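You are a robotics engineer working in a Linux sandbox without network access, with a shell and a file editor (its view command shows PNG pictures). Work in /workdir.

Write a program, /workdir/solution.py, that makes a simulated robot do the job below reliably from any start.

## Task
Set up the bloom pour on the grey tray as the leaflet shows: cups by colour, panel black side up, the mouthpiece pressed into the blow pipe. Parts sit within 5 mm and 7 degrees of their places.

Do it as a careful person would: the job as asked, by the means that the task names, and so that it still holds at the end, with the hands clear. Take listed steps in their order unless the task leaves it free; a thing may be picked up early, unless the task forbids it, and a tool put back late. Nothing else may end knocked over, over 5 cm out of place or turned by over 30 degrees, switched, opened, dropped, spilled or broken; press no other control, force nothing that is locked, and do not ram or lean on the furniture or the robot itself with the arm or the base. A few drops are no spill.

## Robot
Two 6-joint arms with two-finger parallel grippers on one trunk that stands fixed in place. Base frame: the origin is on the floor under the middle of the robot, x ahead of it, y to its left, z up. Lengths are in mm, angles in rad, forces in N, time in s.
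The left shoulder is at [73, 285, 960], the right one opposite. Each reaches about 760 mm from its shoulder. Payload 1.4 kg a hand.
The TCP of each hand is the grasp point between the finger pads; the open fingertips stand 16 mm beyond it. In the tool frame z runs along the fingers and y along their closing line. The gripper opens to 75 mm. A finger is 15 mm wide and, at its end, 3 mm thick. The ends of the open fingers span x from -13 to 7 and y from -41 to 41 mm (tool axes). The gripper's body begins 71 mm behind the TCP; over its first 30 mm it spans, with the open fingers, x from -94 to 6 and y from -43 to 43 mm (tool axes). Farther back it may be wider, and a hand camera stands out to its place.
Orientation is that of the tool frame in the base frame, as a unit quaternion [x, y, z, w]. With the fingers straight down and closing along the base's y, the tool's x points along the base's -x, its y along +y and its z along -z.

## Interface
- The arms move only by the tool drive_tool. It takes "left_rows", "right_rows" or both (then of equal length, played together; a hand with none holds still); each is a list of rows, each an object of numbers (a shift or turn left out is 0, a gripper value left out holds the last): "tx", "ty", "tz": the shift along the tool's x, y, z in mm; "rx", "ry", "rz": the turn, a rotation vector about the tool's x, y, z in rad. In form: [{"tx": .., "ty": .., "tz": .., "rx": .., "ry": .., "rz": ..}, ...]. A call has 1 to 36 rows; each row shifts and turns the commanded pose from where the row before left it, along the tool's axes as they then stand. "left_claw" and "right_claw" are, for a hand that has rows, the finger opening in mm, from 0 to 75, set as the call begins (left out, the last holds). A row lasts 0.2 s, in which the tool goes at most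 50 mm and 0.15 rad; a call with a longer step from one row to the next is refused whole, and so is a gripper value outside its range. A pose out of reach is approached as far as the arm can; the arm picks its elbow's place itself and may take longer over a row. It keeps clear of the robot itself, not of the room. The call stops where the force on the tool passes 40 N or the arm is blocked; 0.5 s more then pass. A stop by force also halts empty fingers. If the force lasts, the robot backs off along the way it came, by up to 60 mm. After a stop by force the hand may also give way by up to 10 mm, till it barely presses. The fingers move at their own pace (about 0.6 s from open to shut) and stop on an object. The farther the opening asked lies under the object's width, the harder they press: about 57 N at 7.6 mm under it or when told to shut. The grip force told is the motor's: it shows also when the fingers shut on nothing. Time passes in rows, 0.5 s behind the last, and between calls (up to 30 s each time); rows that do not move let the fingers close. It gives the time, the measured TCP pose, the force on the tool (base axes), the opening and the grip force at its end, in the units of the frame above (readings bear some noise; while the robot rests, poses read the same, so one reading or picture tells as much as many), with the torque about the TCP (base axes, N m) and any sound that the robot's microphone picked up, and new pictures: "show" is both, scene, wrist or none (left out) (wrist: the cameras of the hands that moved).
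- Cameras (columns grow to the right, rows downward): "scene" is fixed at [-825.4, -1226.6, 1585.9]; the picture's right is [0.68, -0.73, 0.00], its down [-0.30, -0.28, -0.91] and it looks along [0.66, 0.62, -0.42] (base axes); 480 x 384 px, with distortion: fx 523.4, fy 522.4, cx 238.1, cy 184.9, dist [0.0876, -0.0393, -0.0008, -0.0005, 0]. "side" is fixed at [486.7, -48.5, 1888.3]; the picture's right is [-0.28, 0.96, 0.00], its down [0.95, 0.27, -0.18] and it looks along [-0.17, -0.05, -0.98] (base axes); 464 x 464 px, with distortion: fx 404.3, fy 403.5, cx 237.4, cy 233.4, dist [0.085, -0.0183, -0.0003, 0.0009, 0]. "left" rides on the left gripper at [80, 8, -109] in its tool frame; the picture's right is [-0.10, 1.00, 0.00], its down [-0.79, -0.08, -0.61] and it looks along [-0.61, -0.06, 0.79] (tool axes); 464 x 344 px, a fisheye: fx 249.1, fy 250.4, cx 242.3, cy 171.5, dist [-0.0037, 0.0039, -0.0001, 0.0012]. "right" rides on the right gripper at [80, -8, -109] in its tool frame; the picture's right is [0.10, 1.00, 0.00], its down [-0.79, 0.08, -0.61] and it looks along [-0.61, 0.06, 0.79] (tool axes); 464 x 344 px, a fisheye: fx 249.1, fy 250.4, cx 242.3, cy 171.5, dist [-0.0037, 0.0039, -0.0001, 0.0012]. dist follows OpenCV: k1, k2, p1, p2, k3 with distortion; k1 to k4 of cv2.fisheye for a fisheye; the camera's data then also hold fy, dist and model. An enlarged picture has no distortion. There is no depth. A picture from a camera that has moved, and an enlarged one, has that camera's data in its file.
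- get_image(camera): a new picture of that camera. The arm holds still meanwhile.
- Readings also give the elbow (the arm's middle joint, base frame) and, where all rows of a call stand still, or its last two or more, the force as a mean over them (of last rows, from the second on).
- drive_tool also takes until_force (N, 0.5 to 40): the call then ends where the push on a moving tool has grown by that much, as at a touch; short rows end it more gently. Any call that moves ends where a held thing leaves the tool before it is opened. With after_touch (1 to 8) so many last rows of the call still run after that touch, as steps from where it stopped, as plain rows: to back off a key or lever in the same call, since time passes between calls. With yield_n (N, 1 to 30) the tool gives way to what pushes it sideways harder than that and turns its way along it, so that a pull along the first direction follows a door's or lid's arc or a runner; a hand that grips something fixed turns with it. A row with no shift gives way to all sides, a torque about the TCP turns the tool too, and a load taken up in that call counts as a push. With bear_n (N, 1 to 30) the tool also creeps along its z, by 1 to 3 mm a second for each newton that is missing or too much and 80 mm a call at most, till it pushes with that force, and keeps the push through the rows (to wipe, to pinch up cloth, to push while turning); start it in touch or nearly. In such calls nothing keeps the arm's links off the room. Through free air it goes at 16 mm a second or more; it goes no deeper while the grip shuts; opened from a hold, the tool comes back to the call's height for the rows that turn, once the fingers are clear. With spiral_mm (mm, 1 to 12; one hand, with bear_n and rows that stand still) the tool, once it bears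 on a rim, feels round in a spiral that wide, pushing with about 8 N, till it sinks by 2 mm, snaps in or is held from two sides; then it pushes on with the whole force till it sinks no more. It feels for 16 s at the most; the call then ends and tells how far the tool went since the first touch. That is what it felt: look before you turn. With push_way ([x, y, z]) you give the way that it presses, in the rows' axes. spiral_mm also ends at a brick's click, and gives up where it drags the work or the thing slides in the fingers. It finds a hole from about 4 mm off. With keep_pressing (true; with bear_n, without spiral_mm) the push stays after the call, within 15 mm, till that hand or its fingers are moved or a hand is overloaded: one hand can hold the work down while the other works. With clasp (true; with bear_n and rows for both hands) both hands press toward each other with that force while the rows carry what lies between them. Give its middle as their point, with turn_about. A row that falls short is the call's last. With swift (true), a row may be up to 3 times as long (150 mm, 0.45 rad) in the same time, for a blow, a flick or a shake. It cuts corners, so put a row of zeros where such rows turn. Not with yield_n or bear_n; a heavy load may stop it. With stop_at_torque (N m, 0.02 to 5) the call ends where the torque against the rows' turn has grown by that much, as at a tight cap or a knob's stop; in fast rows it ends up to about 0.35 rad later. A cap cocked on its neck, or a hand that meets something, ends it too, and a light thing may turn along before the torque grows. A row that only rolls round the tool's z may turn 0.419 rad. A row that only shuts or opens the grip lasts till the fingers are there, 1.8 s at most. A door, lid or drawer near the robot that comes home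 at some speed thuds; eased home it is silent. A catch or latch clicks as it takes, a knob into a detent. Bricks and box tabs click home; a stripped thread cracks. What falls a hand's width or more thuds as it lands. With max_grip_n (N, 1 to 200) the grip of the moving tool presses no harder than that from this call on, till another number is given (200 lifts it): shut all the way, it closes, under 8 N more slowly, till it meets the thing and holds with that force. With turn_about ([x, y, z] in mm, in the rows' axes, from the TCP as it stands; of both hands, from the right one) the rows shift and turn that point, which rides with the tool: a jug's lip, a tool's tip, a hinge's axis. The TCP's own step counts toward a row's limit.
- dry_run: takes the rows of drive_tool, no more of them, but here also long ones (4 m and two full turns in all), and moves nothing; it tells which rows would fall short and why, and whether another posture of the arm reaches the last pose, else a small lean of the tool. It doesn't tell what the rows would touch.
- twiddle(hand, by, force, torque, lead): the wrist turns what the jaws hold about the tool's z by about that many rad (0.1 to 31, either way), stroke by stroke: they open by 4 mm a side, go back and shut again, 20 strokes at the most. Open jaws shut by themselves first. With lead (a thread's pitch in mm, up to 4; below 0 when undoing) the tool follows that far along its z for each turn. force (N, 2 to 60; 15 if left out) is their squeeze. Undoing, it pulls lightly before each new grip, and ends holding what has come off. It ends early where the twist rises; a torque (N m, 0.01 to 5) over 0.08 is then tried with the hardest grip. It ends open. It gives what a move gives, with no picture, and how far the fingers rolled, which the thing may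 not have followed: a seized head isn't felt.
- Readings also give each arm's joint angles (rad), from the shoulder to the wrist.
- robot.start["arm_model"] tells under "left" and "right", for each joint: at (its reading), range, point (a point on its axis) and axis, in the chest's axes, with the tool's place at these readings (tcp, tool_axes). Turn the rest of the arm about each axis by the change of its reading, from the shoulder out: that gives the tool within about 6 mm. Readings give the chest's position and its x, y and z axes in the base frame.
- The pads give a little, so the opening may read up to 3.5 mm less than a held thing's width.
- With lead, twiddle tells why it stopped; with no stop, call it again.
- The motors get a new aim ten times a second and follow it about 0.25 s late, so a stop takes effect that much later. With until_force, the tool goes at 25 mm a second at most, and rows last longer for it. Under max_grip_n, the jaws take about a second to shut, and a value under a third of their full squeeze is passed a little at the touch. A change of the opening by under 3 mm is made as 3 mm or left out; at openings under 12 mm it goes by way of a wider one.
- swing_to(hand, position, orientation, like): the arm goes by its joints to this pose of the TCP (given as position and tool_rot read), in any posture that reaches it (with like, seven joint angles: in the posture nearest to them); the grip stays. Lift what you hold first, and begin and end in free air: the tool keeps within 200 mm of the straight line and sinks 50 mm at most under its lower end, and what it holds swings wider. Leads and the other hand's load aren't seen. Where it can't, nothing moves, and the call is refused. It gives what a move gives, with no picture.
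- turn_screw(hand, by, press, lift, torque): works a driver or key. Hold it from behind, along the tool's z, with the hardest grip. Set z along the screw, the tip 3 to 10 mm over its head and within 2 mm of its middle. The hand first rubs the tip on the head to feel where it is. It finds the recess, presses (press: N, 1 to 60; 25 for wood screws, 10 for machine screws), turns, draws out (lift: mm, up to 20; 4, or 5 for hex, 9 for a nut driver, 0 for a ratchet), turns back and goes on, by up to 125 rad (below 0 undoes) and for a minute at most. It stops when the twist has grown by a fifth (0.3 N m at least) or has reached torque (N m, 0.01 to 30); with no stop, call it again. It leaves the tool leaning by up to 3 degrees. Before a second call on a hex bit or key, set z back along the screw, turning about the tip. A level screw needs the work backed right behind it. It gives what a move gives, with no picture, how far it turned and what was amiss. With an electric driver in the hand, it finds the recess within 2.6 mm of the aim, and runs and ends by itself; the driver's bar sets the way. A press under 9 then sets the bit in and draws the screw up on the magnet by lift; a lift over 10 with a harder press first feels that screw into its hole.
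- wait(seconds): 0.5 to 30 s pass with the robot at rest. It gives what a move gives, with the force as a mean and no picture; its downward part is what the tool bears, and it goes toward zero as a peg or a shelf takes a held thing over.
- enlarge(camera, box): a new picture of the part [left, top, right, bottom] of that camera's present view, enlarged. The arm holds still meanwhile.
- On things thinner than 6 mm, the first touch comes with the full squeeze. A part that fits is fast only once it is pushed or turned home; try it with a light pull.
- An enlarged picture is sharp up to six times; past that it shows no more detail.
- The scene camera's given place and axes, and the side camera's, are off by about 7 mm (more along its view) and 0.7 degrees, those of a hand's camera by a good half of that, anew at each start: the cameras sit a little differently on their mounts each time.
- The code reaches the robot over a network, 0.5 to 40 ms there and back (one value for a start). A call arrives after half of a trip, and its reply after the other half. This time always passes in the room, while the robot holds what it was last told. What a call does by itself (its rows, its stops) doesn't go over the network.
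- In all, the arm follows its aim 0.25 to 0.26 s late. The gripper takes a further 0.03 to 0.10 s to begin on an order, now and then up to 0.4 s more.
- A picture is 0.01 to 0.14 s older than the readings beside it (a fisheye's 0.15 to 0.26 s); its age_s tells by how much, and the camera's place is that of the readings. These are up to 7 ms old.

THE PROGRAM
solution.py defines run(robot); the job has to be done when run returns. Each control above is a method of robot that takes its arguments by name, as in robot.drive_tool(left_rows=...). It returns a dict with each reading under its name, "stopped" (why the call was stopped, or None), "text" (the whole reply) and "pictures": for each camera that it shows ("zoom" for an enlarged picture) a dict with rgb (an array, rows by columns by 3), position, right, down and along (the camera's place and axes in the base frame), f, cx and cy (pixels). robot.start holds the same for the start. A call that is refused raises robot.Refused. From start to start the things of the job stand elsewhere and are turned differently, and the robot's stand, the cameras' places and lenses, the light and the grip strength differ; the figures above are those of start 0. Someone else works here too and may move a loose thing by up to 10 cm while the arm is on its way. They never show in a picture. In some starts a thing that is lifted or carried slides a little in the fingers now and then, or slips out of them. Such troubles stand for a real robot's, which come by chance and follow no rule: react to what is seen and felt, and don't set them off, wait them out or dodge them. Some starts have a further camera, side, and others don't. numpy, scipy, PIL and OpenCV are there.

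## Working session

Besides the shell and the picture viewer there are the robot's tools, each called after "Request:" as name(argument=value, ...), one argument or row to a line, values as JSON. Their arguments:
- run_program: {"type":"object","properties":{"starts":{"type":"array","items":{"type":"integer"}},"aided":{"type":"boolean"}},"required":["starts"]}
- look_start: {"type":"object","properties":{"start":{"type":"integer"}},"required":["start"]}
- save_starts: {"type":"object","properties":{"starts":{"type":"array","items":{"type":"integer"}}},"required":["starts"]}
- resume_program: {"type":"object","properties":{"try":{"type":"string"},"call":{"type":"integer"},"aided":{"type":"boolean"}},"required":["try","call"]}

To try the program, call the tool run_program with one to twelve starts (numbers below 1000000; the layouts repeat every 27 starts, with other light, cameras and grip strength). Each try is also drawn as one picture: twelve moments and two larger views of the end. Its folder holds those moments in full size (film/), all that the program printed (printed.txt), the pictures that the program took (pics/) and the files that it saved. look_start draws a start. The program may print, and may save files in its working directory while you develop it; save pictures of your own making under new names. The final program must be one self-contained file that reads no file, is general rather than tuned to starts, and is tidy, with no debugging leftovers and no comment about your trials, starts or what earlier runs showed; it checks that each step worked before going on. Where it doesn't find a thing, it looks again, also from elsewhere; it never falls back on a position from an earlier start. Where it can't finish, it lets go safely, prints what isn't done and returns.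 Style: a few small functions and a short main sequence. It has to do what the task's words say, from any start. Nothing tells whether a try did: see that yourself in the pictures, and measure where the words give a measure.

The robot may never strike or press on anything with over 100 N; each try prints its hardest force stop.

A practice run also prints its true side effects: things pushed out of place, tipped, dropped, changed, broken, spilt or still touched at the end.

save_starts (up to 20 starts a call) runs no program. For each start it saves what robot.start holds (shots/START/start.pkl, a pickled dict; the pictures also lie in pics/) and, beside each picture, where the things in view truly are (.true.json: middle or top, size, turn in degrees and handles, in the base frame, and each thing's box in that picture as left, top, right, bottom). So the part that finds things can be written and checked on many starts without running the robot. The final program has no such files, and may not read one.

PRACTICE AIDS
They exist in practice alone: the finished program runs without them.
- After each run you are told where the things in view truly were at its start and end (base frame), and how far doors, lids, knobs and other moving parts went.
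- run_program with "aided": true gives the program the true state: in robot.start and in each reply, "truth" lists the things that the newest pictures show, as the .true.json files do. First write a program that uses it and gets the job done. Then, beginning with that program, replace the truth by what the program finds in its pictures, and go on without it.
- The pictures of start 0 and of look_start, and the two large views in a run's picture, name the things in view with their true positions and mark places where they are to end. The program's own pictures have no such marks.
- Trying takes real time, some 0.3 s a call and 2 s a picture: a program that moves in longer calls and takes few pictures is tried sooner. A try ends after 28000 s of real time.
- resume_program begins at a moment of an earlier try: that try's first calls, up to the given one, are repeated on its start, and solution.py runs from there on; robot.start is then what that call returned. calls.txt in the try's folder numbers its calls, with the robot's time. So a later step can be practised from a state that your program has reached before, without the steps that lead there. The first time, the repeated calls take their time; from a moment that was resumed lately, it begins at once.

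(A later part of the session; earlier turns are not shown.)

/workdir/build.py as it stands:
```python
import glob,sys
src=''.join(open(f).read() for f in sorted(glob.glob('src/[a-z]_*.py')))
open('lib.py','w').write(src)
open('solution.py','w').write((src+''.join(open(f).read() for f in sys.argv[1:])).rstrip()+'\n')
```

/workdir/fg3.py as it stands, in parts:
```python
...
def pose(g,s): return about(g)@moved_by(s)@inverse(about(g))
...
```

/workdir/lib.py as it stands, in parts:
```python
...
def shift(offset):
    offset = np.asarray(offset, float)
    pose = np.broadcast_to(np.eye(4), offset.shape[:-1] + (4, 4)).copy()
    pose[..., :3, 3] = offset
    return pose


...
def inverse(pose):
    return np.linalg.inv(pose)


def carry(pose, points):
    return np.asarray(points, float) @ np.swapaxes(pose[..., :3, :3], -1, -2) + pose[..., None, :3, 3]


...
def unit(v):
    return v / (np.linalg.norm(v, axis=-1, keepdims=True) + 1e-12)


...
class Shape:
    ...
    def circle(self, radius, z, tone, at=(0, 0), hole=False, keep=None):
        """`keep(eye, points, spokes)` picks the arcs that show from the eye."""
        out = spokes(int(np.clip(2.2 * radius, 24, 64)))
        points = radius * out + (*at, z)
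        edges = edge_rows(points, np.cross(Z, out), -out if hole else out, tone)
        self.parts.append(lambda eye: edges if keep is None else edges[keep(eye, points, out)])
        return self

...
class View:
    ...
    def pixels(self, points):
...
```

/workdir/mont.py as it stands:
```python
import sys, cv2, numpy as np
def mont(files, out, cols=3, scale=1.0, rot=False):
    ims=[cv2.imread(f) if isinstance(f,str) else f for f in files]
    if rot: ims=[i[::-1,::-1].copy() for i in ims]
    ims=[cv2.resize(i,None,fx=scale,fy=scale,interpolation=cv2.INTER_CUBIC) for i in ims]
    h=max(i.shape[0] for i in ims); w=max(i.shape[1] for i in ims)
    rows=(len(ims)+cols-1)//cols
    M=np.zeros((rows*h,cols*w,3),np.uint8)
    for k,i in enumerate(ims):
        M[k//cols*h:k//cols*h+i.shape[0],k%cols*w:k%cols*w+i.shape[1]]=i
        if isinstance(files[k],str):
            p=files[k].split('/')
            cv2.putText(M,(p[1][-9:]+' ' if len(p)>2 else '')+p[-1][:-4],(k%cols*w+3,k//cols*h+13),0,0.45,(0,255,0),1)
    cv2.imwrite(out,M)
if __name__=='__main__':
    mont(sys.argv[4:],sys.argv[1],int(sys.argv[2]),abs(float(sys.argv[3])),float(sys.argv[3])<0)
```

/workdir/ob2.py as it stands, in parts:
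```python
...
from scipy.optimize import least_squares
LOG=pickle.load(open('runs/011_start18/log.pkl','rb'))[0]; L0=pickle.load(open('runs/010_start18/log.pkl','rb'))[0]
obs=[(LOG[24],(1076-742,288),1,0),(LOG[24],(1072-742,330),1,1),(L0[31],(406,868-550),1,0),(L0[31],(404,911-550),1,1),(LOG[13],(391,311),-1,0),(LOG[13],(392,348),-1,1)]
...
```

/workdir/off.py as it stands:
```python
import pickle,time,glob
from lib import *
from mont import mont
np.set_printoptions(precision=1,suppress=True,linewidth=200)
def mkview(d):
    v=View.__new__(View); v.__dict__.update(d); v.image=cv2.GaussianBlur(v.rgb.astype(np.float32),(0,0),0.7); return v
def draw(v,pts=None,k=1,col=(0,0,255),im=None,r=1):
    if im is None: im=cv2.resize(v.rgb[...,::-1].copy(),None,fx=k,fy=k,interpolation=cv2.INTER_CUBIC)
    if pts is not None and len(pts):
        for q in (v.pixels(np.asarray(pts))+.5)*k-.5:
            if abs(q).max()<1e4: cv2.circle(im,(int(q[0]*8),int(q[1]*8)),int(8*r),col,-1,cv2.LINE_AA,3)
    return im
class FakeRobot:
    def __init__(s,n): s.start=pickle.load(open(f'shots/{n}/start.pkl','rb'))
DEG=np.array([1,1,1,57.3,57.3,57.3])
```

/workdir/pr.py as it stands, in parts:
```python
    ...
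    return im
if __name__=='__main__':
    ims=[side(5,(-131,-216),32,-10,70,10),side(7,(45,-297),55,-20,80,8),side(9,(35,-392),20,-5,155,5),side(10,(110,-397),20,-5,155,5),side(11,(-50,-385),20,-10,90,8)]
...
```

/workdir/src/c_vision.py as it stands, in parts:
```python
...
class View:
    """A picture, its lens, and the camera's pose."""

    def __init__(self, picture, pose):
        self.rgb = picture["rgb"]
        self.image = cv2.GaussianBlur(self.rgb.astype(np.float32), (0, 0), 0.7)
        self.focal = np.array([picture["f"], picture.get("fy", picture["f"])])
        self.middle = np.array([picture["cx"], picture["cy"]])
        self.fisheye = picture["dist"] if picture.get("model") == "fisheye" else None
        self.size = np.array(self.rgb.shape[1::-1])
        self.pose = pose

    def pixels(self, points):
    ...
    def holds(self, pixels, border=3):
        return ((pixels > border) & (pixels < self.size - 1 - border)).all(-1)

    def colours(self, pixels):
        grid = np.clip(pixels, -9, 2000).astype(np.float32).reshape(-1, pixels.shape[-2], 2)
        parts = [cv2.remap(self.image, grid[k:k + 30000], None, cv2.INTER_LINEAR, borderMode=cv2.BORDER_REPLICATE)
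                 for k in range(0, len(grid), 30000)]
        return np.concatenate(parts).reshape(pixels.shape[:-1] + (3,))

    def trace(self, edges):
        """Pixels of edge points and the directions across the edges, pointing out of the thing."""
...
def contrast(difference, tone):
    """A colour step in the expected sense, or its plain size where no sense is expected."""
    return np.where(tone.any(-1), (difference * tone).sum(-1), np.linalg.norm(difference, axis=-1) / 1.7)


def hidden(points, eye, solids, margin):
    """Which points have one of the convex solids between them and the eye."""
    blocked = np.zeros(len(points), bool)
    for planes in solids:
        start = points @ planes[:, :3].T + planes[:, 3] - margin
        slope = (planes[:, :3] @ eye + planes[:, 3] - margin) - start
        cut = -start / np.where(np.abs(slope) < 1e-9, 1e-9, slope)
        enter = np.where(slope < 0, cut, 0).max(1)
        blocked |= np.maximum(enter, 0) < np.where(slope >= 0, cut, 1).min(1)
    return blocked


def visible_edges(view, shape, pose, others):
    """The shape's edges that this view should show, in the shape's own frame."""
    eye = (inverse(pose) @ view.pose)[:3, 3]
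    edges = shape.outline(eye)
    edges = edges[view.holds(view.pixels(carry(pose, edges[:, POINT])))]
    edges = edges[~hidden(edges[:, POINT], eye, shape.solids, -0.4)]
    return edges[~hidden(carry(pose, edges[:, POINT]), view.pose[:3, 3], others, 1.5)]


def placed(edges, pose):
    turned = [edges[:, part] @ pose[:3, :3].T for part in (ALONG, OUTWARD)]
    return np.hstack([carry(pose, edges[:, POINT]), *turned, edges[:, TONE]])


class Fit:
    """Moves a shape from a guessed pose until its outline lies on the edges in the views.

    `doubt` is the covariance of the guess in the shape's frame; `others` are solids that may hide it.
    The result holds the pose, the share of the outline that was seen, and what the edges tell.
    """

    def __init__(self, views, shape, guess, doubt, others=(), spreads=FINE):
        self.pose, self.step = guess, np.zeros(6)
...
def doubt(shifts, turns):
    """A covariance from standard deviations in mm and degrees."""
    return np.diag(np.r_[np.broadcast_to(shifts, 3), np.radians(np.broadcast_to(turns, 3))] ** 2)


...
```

View /workdir/v/a.png

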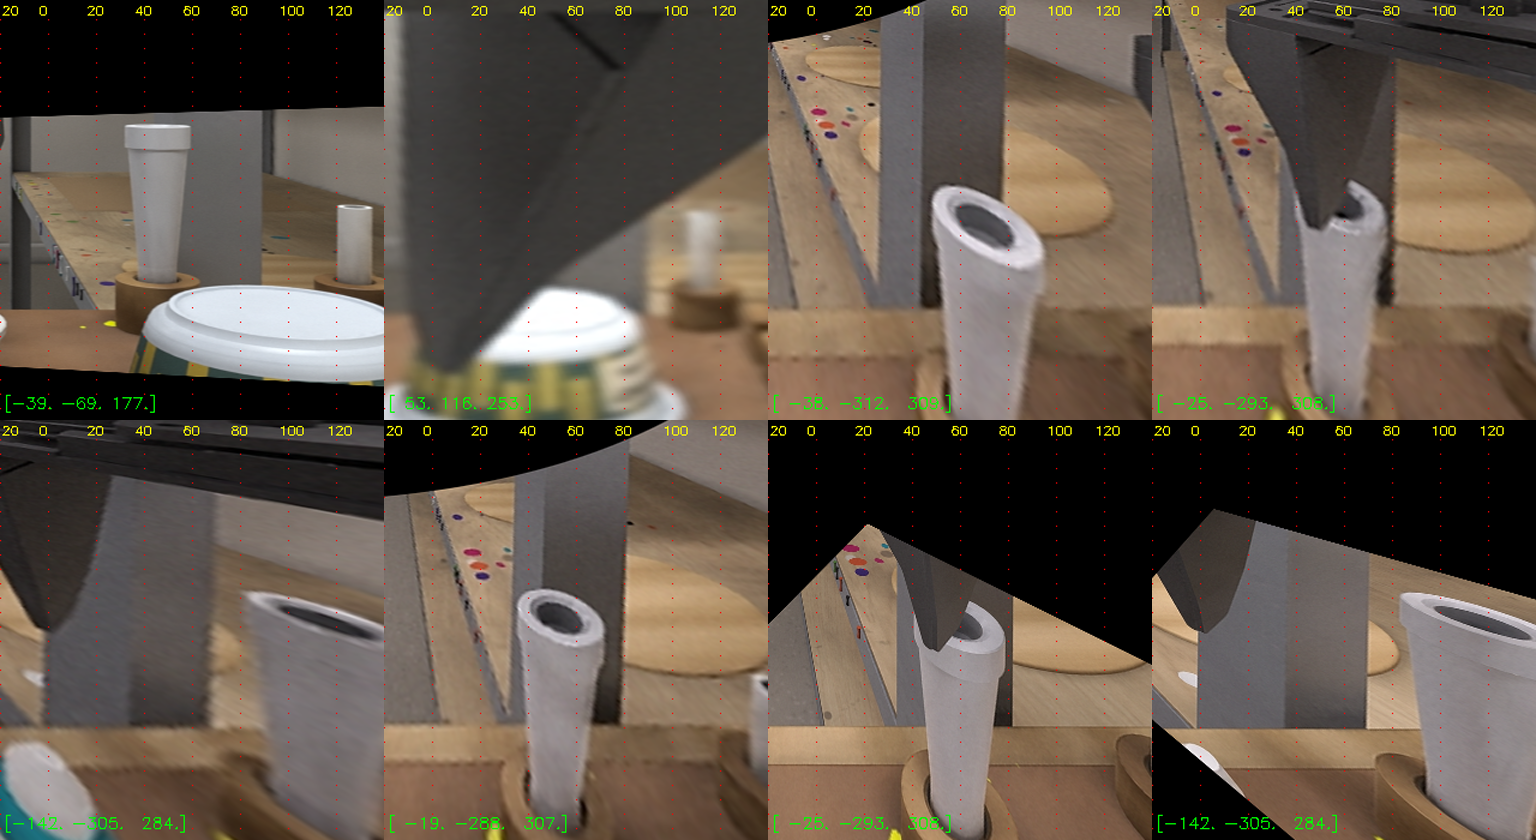

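```bash
cd /workdir && cat > ob3.py <<'E'
from off import *
LOG=pickle.load(open('runs/011_start18/log.pkl','rb'))[0]; L0=pickle.load(open('runs/010_start18/log.pkl','rb'))[0]
def top(l,x0,x1,y0,y1,z,k,st=50,tilt=0,xb=0):
    v=mkview(l['view']); y,x=np.meshgrid(np.arange(y1,y0,-1/k),np.arange(x1,x0,-1/k))
    P=np.stack([x,y,0*x+z],-1)
    if tilt: P=np.stack([xb+x*np.cos(tilt),y,z+x*np.sin(tilt)],-1)
    im=cv2.remap(v.rgb[...,::-1].copy(),v.pixels(P).astype(np.float32),None,cv2.INTER_CUBIC)
    for xx in range(int(np.ceil(x0/st))*st,x1,st):
        cv2.putText(im,str(xx),(0,int((x1-xx)*k)+4),0,.35,(0,255,255),1)
        for yy in range(int(np.ceil(y0/st))*st,y1,st):
            cv2.drawMarker(im,(int((y1-yy)*k),int((x1-xx)*k)),(0,0,255),0,5,1); cv2.putText(im,str(yy),(int((y1-yy)*k)-10,10),0,.35,(0,255,255),1)
    return im
if __name__=='__main__':
    ims=[top(LOG[i],100,400,-460,460,0,.8) for i in (18,19,20,29)]+[top(LOG[i],0,300,-460,460,-5,.8,tilt=np.radians(60),xb=222) for i in (18,20)]
    ims+=[top(L0[48],110,172,-365,-181,30,4,10),top(L0[50],110,172,-305,-121,30,4,10)]
    mont(ims,'v/a.png',2,1)
E
python ob3.py
```

```text
(no output)
```

View /workdir/v/a.png

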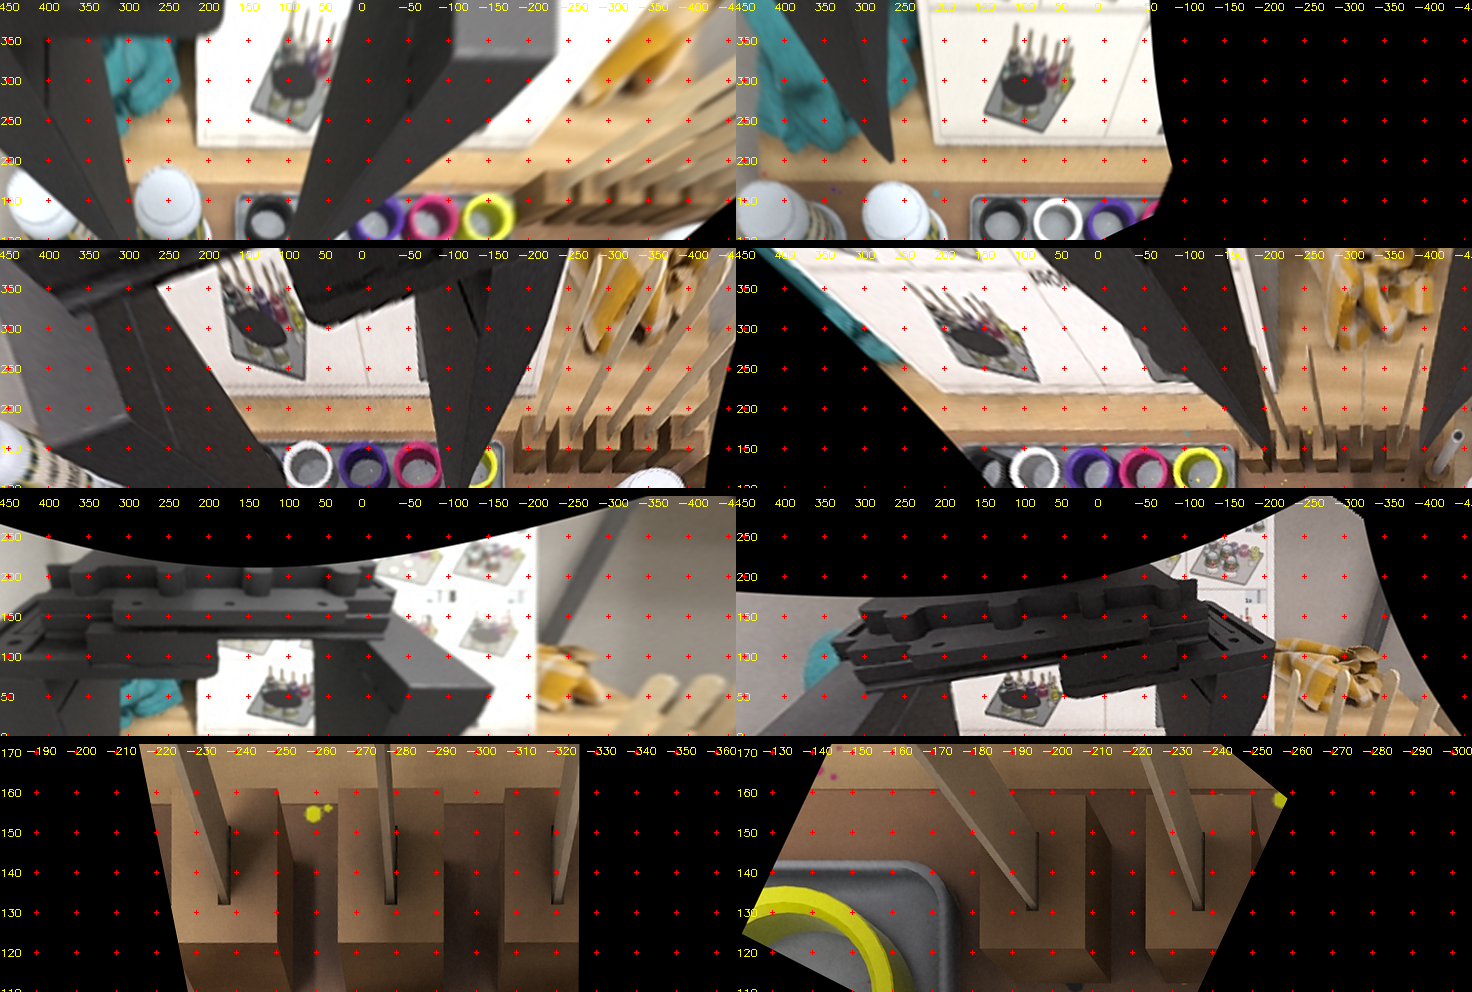

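```bash
cd /workdir && cat > src/b_shapes.py <<'E'
# ---------------------------------------------------------------- shapes of the tray, the parts and the hand

POINT, ALONG, OUTWARD, TONE = (slice(k, k + 3) for k in (0, 3, 6, 9))

# A tone weighs the step in red, green and blue from the outside of an edge to its inside.
LIGHT, DARK, ANY = np.full(3, 1 / 3), np.full(3, -1 / 3), np.zeros(3)
TEAL, GREY, BLACK = (-1.0, 0.2, 0.2), (-0.6, 0.0, 0.8), (-0.8, -0.2, 0.3)
PAINTS = {"yellow": (0.4, 0.4, -0.8), "pink": (0.65, -0.95, 0.0), "purple": (0.0, -0.95, 0.65),
          "white": LIGHT, "black": DARK}


def edge_rows(points, along, outward, tone):
    return np.hstack([np.broadcast_to(part, np.shape(points)) for part in (points, along, outward, tone)])


def placed(edges, pose):
    turned = [edges[:, part] @ pose[:3, :3].T for part in (ALONG, OUTWARD)]
    return np.hstack([carry(pose, edges[:, POINT]), *turned, edges[:, TONE]])


def spokes(count):
    angles = np.arange(count) * 2 * np.pi / count
    return np.stack([np.cos(angles), np.sin(angles), 0 * angles], 1)


def box(low, high):
    return np.array(list(itertools.product(*zip(low, high))), float)


def lathe(*profile):
    """The corners of a turned body; the profile lists (radius, height)."""
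    count = 24 if max(radius for radius, _ in profile) < 16 else 48
    return np.vstack([radius * spokes(count) + height * Z for radius, height in profile])


class Solid:
    """A convex body, given by its corners and the planes of its faces."""

    def __init__(self, corners, planes=None):
        self.corners = corners
        self.planes = np.unique(ConvexHull(corners).equations.round(4), axis=0) if planes is None else planes
        self.low, self.high = corners.min(0), corners.max(0)

    def at(self, pose):
        return Solid(carry(pose, self.corners), self.planes @ inverse(pose))

    def distance(self, points):
        return (points @ self.planes[:, :3].T + self.planes[:, 3]).max(-1)


class Shape:
    """Convex solids, and the edges that a camera sees of them, each with its expected tone."""

    def __init__(self):
        self.solids, self.parts = [], []

    def outline(self, eye):
        return np.vstack([np.zeros((0, 12))] + [part(eye) for part in self.parts])

    def at(self, pose):
        return [solid.at(pose) for solid in self.solids]

    def add(self, shape, pose=np.eye(4)):
        self.solids.extend(shape.at(pose))
        self.parts.append(lambda eye: placed(shape.outline(inverse(pose)[:3] @ np.r_[eye, 1]), pose))
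        return self

    def body(self, corners, tone=None):
        """A solid, and with a tone also its silhouette."""
        self.solids.append(Solid(corners))
        if tone is None:
            return self
        hull, edges, faces = ConvexHull(corners), [], []
        for (one, k), other in np.ndenumerate(hull.neighbors):
            normals = hull.equations[[one, other], :3]
            if one < other and normals[0] @ normals[1] < 0.99999:
                start, end = corners[np.delete(hull.simplices[one], k)]
                count = int(np.linalg.norm(end - start) / 3) + 1
                points = start + (np.arange(count)[:, None] + 0.5) / count * (end - start)
                edges.append(edge_rows(points, unit(end - start), unit(normals.sum(0)), tone))
                faces += [hull.equations[[one, other]]] * count
        edges, faces = np.vstack(edges), np.array(faces)
        self.parts.append(lambda eye: edges[(faces @ np.r_[eye, 1]).prod(1) < 0])
        return self

    def line(self, start, end, outward, tone, step=2.5):
        start, end = np.array(start, float), np.array(end, float)
        count = int(np.linalg.norm(end - start) / step) + 2
        edges = edge_rows(start + np.linspace(0.08, 0.92, count)[:, None] * (end - start), unit(end - start), outward, tone)
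        self.parts.append(lambda eye: edges)
        return self

    def circle(self, radius, z, tone, hole=False, keep=None):
        """`keep(eye, points, spokes)` picks the arcs that show from the eye."""
        out = spokes(int(np.clip(2.2 * radius, 24, 64)))
        points = radius * out + z * Z
        edges = edge_rows(points, np.cross(Z, out), -out if hole else out, tone)
        self.parts.append(lambda eye: edges if keep is None else edges[keep(eye, points, out)])
        return self


def near_side(eye, points, out):
    return ((eye - points) * out).sum(1) > 0


def far_side(eye, points, out):
    return ~near_side(eye, points, out)


def seen_through(radius, z):
    def keep(eye, points, _):
        crossing = points + (eye - points) * ((z - points[:, 2:]) / (eye[2] - points[:, 2:]))
        return np.linalg.norm(crossing[:, :2], axis=1) < radius
    return keep


def ring(outer, bore, top, tone):
    shape = Shape().circle(outer, top, tone, keep=far_side).circle(outer, FLOOR, tone, keep=near_side)
    shape.circle(bore + 0.9, top, tone, True, seen_through(bore, FLOOR))
    return shape.circle(bore, FLOOR, tone, True, seen_through(bore, top))


FLOOR = 3.0
RINGS = {paint: (112.0, 64.0 * k, FLOOR) for k, paint in enumerate(PAINTS, -2)}
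BOTTLE_RING, SOCKET, PANEL_PLACE = (34.0, 130.0, FLOOR), (34.0, -134.0, FLOOR), (-50.0, 0.0, FLOOR + 61)
DISCS = [(4.0, 0.0, FLOOR), (-85.2, -54.8, FLOOR), (-85.2, 54.8, FLOOR)]


def tray_shape():
    """The marks on the tray, and as a second shape its raised parts, which the hand keeps off."""
    marks, raised_parts = Shape(), Shape()
    holders = [(at, 28.2, 21.9, 18.1, PAINTS[paint]) for paint, at in RINGS.items()]
    for (x, y, _), outer, bore, top, tone in holders + [(BOTTLE_RING, 21.1, 15.0, 19.3, TEAL)]:
        marks.add(ring(outer, bore, top, tone), shift((x, y, 0)))
        raised_parts.add(Shape().body(lathe((outer, 0), (outer, top))), shift((x, y, 0)))
    socket = Shape().body(lathe((15.1, 0), (15.1, 40.1))).circle(15.1, 40.1, LIGHT, keep=far_side)
    socket.circle(7.7, 37.8, LIGHT, True)
    for shape in (marks, raised_parts):
        shape.add(socket, shift(SOCKET))
    for at in DISCS:
        marks.add(Shape().circle(30.5, 10.2, LIGHT), shift(at))
        raised_parts.add(Shape().body(lathe((35, 0), (31, 10.2))), shift(at))
    for sign in (-1, 1):
        raised_parts.body(box((sign * 143, -165, 0), (sign * 150, 165, 11))).body(box((-150, sign * 158, 0), (150, sign * 165, 11)))
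    return marks, raised_parts


def cup_shape(paint=None):
    """A lidded cup; its slot runs along y and is only drawn where the paint is known."""
    shape = Shape().body(lathe((19.2, 0), (24.3, 46)), ANY).body(lathe((25.3, 46), (25.3, 50)))
    shape.circle(25.3, 50, LIGHT)
    if paint not in (None, "white"):
        shape.circle(18.9, 50, PAINTS[paint])
    if paint is not None:
        shape.add(slot_shape(paint))
    return shape


def slot_shape(paint):
    shape, tone = Shape(), ANY if paint in ("black", "purple") else DARK
    for sign in (-1, 1):
        shape.line((3 * sign, -12, 50), (3 * sign, 12, 50), sign * X, tone, 1.2)
        shape.line((-3, 12 * sign, 50), (3, 12 * sign, 50), sign * Y, tone)
    return shape


def bottle_shape():
    shape = Shape().body(lathe((14, 0), (14, 52), (8, 59.5)), ANY).body(lathe((8, 59.5), (8, 72), (3, 84)), LIGHT)
    return shape.circle(14, 52, TEAL, keep=far_side)


def pot_shape():
    shape = Shape().body(lathe((47.7, 0), (47.7, 1)), LIGHT).body(lathe((42.3, 1), (42.3, 6), (40, 9)))
    shape.body(lathe((40, 9), (34.2, 45)), DARK).body(lathe((34.2, 45), (32.3, 53.5)), LIGHT)
    return shape.body(lathe((29, 53.5), (27.6, 61))).circle(27.6, 61, LIGHT, keep=far_side)


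def panel_shape():
    return Shape().body(np.vstack([spokes(120) * (75, 110, 1) + z * Z for z in (1, 5)]), BLACK)


def stick_shape():
    """A flat stick, wide along x."""
    end = 9 * spokes(16)[:9, [0, 2, 1]]
    rim = np.vstack([9 * Z - end, 121 * Z + end])
    return Shape().body(np.vstack([rim - Y, rim + Y]), ANY)


def pipe_shape():
    shape = Shape().body(lathe((5.5, 0), (10.2, 130)), ANY).body(lathe((11.5, 130), (11.5, 146)), ANY)
    return shape.circle(6.4, 143.5, LIGHT, True)


def mouthpiece_shape():
    return Shape().body(lathe((5.8, 0), (5.8, 86)), ANY).circle(4.2, 86, LIGHT, True)


FINGER_HEIGHTS, FINGER_THICKNESS = (-60, -50, -11, 16), (24, 23.7, 7.4, 2.6)


def finger_back(z):
    return -7 - 0.673 * (16 - z)


def gripper_shape(gap):
    """The gripper as its own camera sees it, in the tool's frame."""
    shape = Shape().body(box((-94, -45, -101), (8, 45, -55)))
    for sign in (-1, 1):
        def point(x, depth, z):
            return x, sign * (gap / 2 + 0.3 + depth), z
        for part in (slice(0, 3), slice(2, 4)):
            levels = zip(FINGER_HEIGHTS[part], FINGER_THICKNESS[part])
            shape.body(np.array([point(x, depth, z) for z, thick in levels for x in (7, finger_back(z)) for depth in (0, thick)]))
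        shape.line(point(7, 2.6, 16), point(7, 7.4, -11), sign * Y, DARK).line(point(7, 7.4, -11), point(7, 23.7, -50), sign * Y, DARK)
        shape.line(point(-7, 0, 16), point(finger_back(-40), 0, -40), -X, DARK)
        shape.line(point(7, 0, 16), point(7, 2, 16), Z, DARK, 1.0)
    return shape


def gripper_balls(gap):
    """Balls (x, y, z, radius) that fill the gripper, its camera and its motor, in the tool's frame."""
    balls = []
    for z in (14.7, 10, 5, 0, -5, -11, -18, -26, -35, -44, -52):
        radius = np.interp(z, FINGER_HEIGHTS, FINGER_THICKNESS) / 2
        count = int((7 - finger_back(z)) / max(6, 1.6 * radius)) + 1
        balls += [(x, sign * (gap / 2 + radius), z, radius)
                  for x in np.linspace(7 - radius, finger_back(z) + radius, count) for sign in (-1, 1)]
    balls += [(x, y, z, 13) for x in (-83, -63, -44, -24, -4) for y in (-32, -11, 11, 32) for z in (-70, -88)]
    balls += [(-44, 0, z, 30) for z in (-110, -130, -150, -170)]
    balls += [(x, 0, -118, 12) for x in (0, 20, 40, 60)] + [(88, y, -118, 17) for y in (-8, 8)]
    return np.array(balls)


def arm_balls():
    """Balls that fill the forearm and the wrist link, each in its own frame."""
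    forearm = [(-60, 0, z, 34) for z in range(45, 246, 40)]
    return np.array(forearm, float), np.array([(0, 0, 37, 30), (0, 0, 74, 32), (-48, 0, 74, 36), (-66, 0, 74, 36)], float)


E
python - <<'E'
s=open('/workdir/src/c_vision.py').read()
a=s.index('def hidden(');b=s.index('class Fit:')
s=s[:a]+'''def hidden(points, eye, solids, margin):
    """Which points have one of the solids between them and the eye."""
    blocked = np.zeros(len(points), bool)
    rays = unit(points - eye)
    for solid in solids:
        to_middle = (solid.low + solid.high) / 2 - eye
        near = to_middle @ to_middle - (rays @ to_middle) ** 2 < (np.linalg.norm(solid.high - solid.low) / 2 + 2) ** 2
        if near.any():
            start = points[near] @ solid.planes[:, :3].T + solid.planes[:, 3] - margin
            slope = solid.planes @ np.r_[eye, 1] - margin - start
            cut = -start / np.where(np.abs(slope) < 1e-9, 1e-9, slope)
            enter, leave = np.where(slope < 0, cut, 0).max(1), np.where(slope >= 0, cut, 1).min(1)
            blocked[near] |= np.maximum(enter, 0) < leave
    return blocked


def visible_edges(view, shape, pose, others):
    """The shape's edges that this view should show, in the shape's own frame."""
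    eye = (inverse(pose) @ view.pose)[:3, 3]
    edges = shape.outline(eye)
    edges = edges[view.holds(view.pixels(carry(pose, edges[:, POINT])))]
    edges = edges[~hidden(edges[:, POINT], eye, shape.solids, -0.4)]
    points = carry(pose, edges[:, POINT])
    return edges[~(hidden(points, view.pose[:3, 3], others, 0.8) | view.masked(points))]


'''+s[b:]
s=s.replace('''    def colours(self, pixels):
''','''    def masked(self, points):
        """Which points lie behind the camera's own gripper."""
        return hidden(carry(inverse(self.pose), points), np.zeros(3), self.gripper, 1.0)

    def colours(self, pixels):
''')
s=s.replace('''    """A picture, its lens, and the camera's pose."""

    def __init__(self, picture, pose):
''','''    """A picture, its lens, the camera's pose, and the gripper's solids in the camera's frame."""

    def __init__(self, picture, pose, gripper=()):
        self.gripper = gripper
''')
open('/workdir/src/c_vision.py','w').write(s)
s=open('/workdir/off.py').read()
s=s.replace("v.__dict__.update(d);","v.gripper=(); v.__dict__.update(d);")
s+='''
def logview(l,mount=None):
    v=mkview(l['view']); v.gripper=gripper_shape(l['gap']).at(inverse(l['mount'] if mount is None else mount)); return v
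'''
open('/workdir/off.py','w').write(s)
E
python build.py && cat > rim.py <<'E'
from off import *
LOG=pickle.load(open('runs/011_start18/log.pkl','rb'))[0]
marks,_=tray_shape()
V=[]
for l in LOG:
    if l['view']['fisheye'] is not None:
        v=logview(l); f=Fit([v],marks,np.eye(4),doubt(3,1))
        if f.seen>200: v.pose=inverse(f.pose)@v.pose; V.append(v); print(l['tag'],f.seen,round(f.share,2),f.step*DEG)
for name,(o,t,half,d0) in dict(xp=(X,Y,140,150),xm=(-X,Y,140,150),yp=(Y,X,125,165),ym=(-Y,X,125,165)).items():
  for inside in (True,False):
    R=[]
    for d in np.arange(d0-4,d0+8,.25):
        for z in np.arange(0,16,.5):
            s=[]
            e=Shape().line(o*d-t*half+z*Z,o*d+t*half+z*Z,o,GREY,10).outline(None)
            for v in V:
                if (v.pose[:3,3]@o<d0)!=inside: continue
                u,a=v.trace(e); ok=v.holds(u)
                s+=list(contrast(v.colours((u-a)[None])[0]-v.colours((u+a)[None])[0],e[:,TONE])[ok])
            if s: R.append((np.mean(s),d,z,len(s)))
    if R: print(name,inside,np.array(sorted(R)[-3:]).ravel())
E
python rim.py
```

```text
cal 484 0.81 [-0.1  0.   0.2 -0.   0.  -0. ]
cal 509 0.82 [ 0.3  0.4 -0.2  0.  -0.1  0.2]
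cal 550 0.81 [-0.1 -0.   0.1  0.  -0.   0. ]
cal 298 0.85 [-0.1 -0.2 -0.2 -0.  -0.1  0.1]
plat 249 0.79 [-0.  -0.   0.1 -0.1  0.1 -0. ]
fing 210 0.66 [-0.  -0.2 -0.1  0.1 -0.1  0.1]
left 441 0.71 [-0.1 -0.2 -0.   0.1 -0.   0.1]
wall 248 0.76 [ 0.3  0.2 -1.1  0.3 -0.2  0. ]
cal 486 0.86 [-0.1 -0.1  0.3  0.1  0.   0. ]
cal 557 0.83 [ 0.   0.1  0.  -0.1 -0.  -0.1]
cal 572 0.85 [-0.3  0.1  0.6 -0.   0.2  0. ]
cal 315 0.8 [-0.   0.1  0.1 -0.   0.  -0. ]
fing 243 0.82 [ 0.1  0.1 -0.2  0.   0.1  0.1]
cups 460 0.79 [ 0.   0.1 -0.2 -0.1 -0.   0. ]
post 215 0.91 [ 0.3  0.1 -0.7 -0.1  0.   0.1]
xp True [ 21.6 150.8  10.  376.   21.6 150.   11.  376.   21.6 150.5  10.5 376. ]
xm True [ 28.7 154.2  10.5 169.   28.8 153.8  11.5 170.   28.8 154.   11.  169. ]
xm False [ 27.  153.8   6.   60.   27.  153.8   5.5  60.   27.  153.5   1.5  60. ]
yp True [ 25.  168.   10.  225.   25.  167.8  10.5 225.   25.  167.5  10.5 225. ]
yp False [ 28.5 166.8   1.   27.   28.5 166.8   0.5  27.   28.6 167.    3.   27. ]
ym True [ 20.8 167.2  10.5 265.   20.8 167.5  10.5 265.   20.9 167.8  10.  265. ]
ym False [ 23.  163.    0.5  45.   23.  162.8   0.   45.   23.  164.5   3.5  45. ]
```

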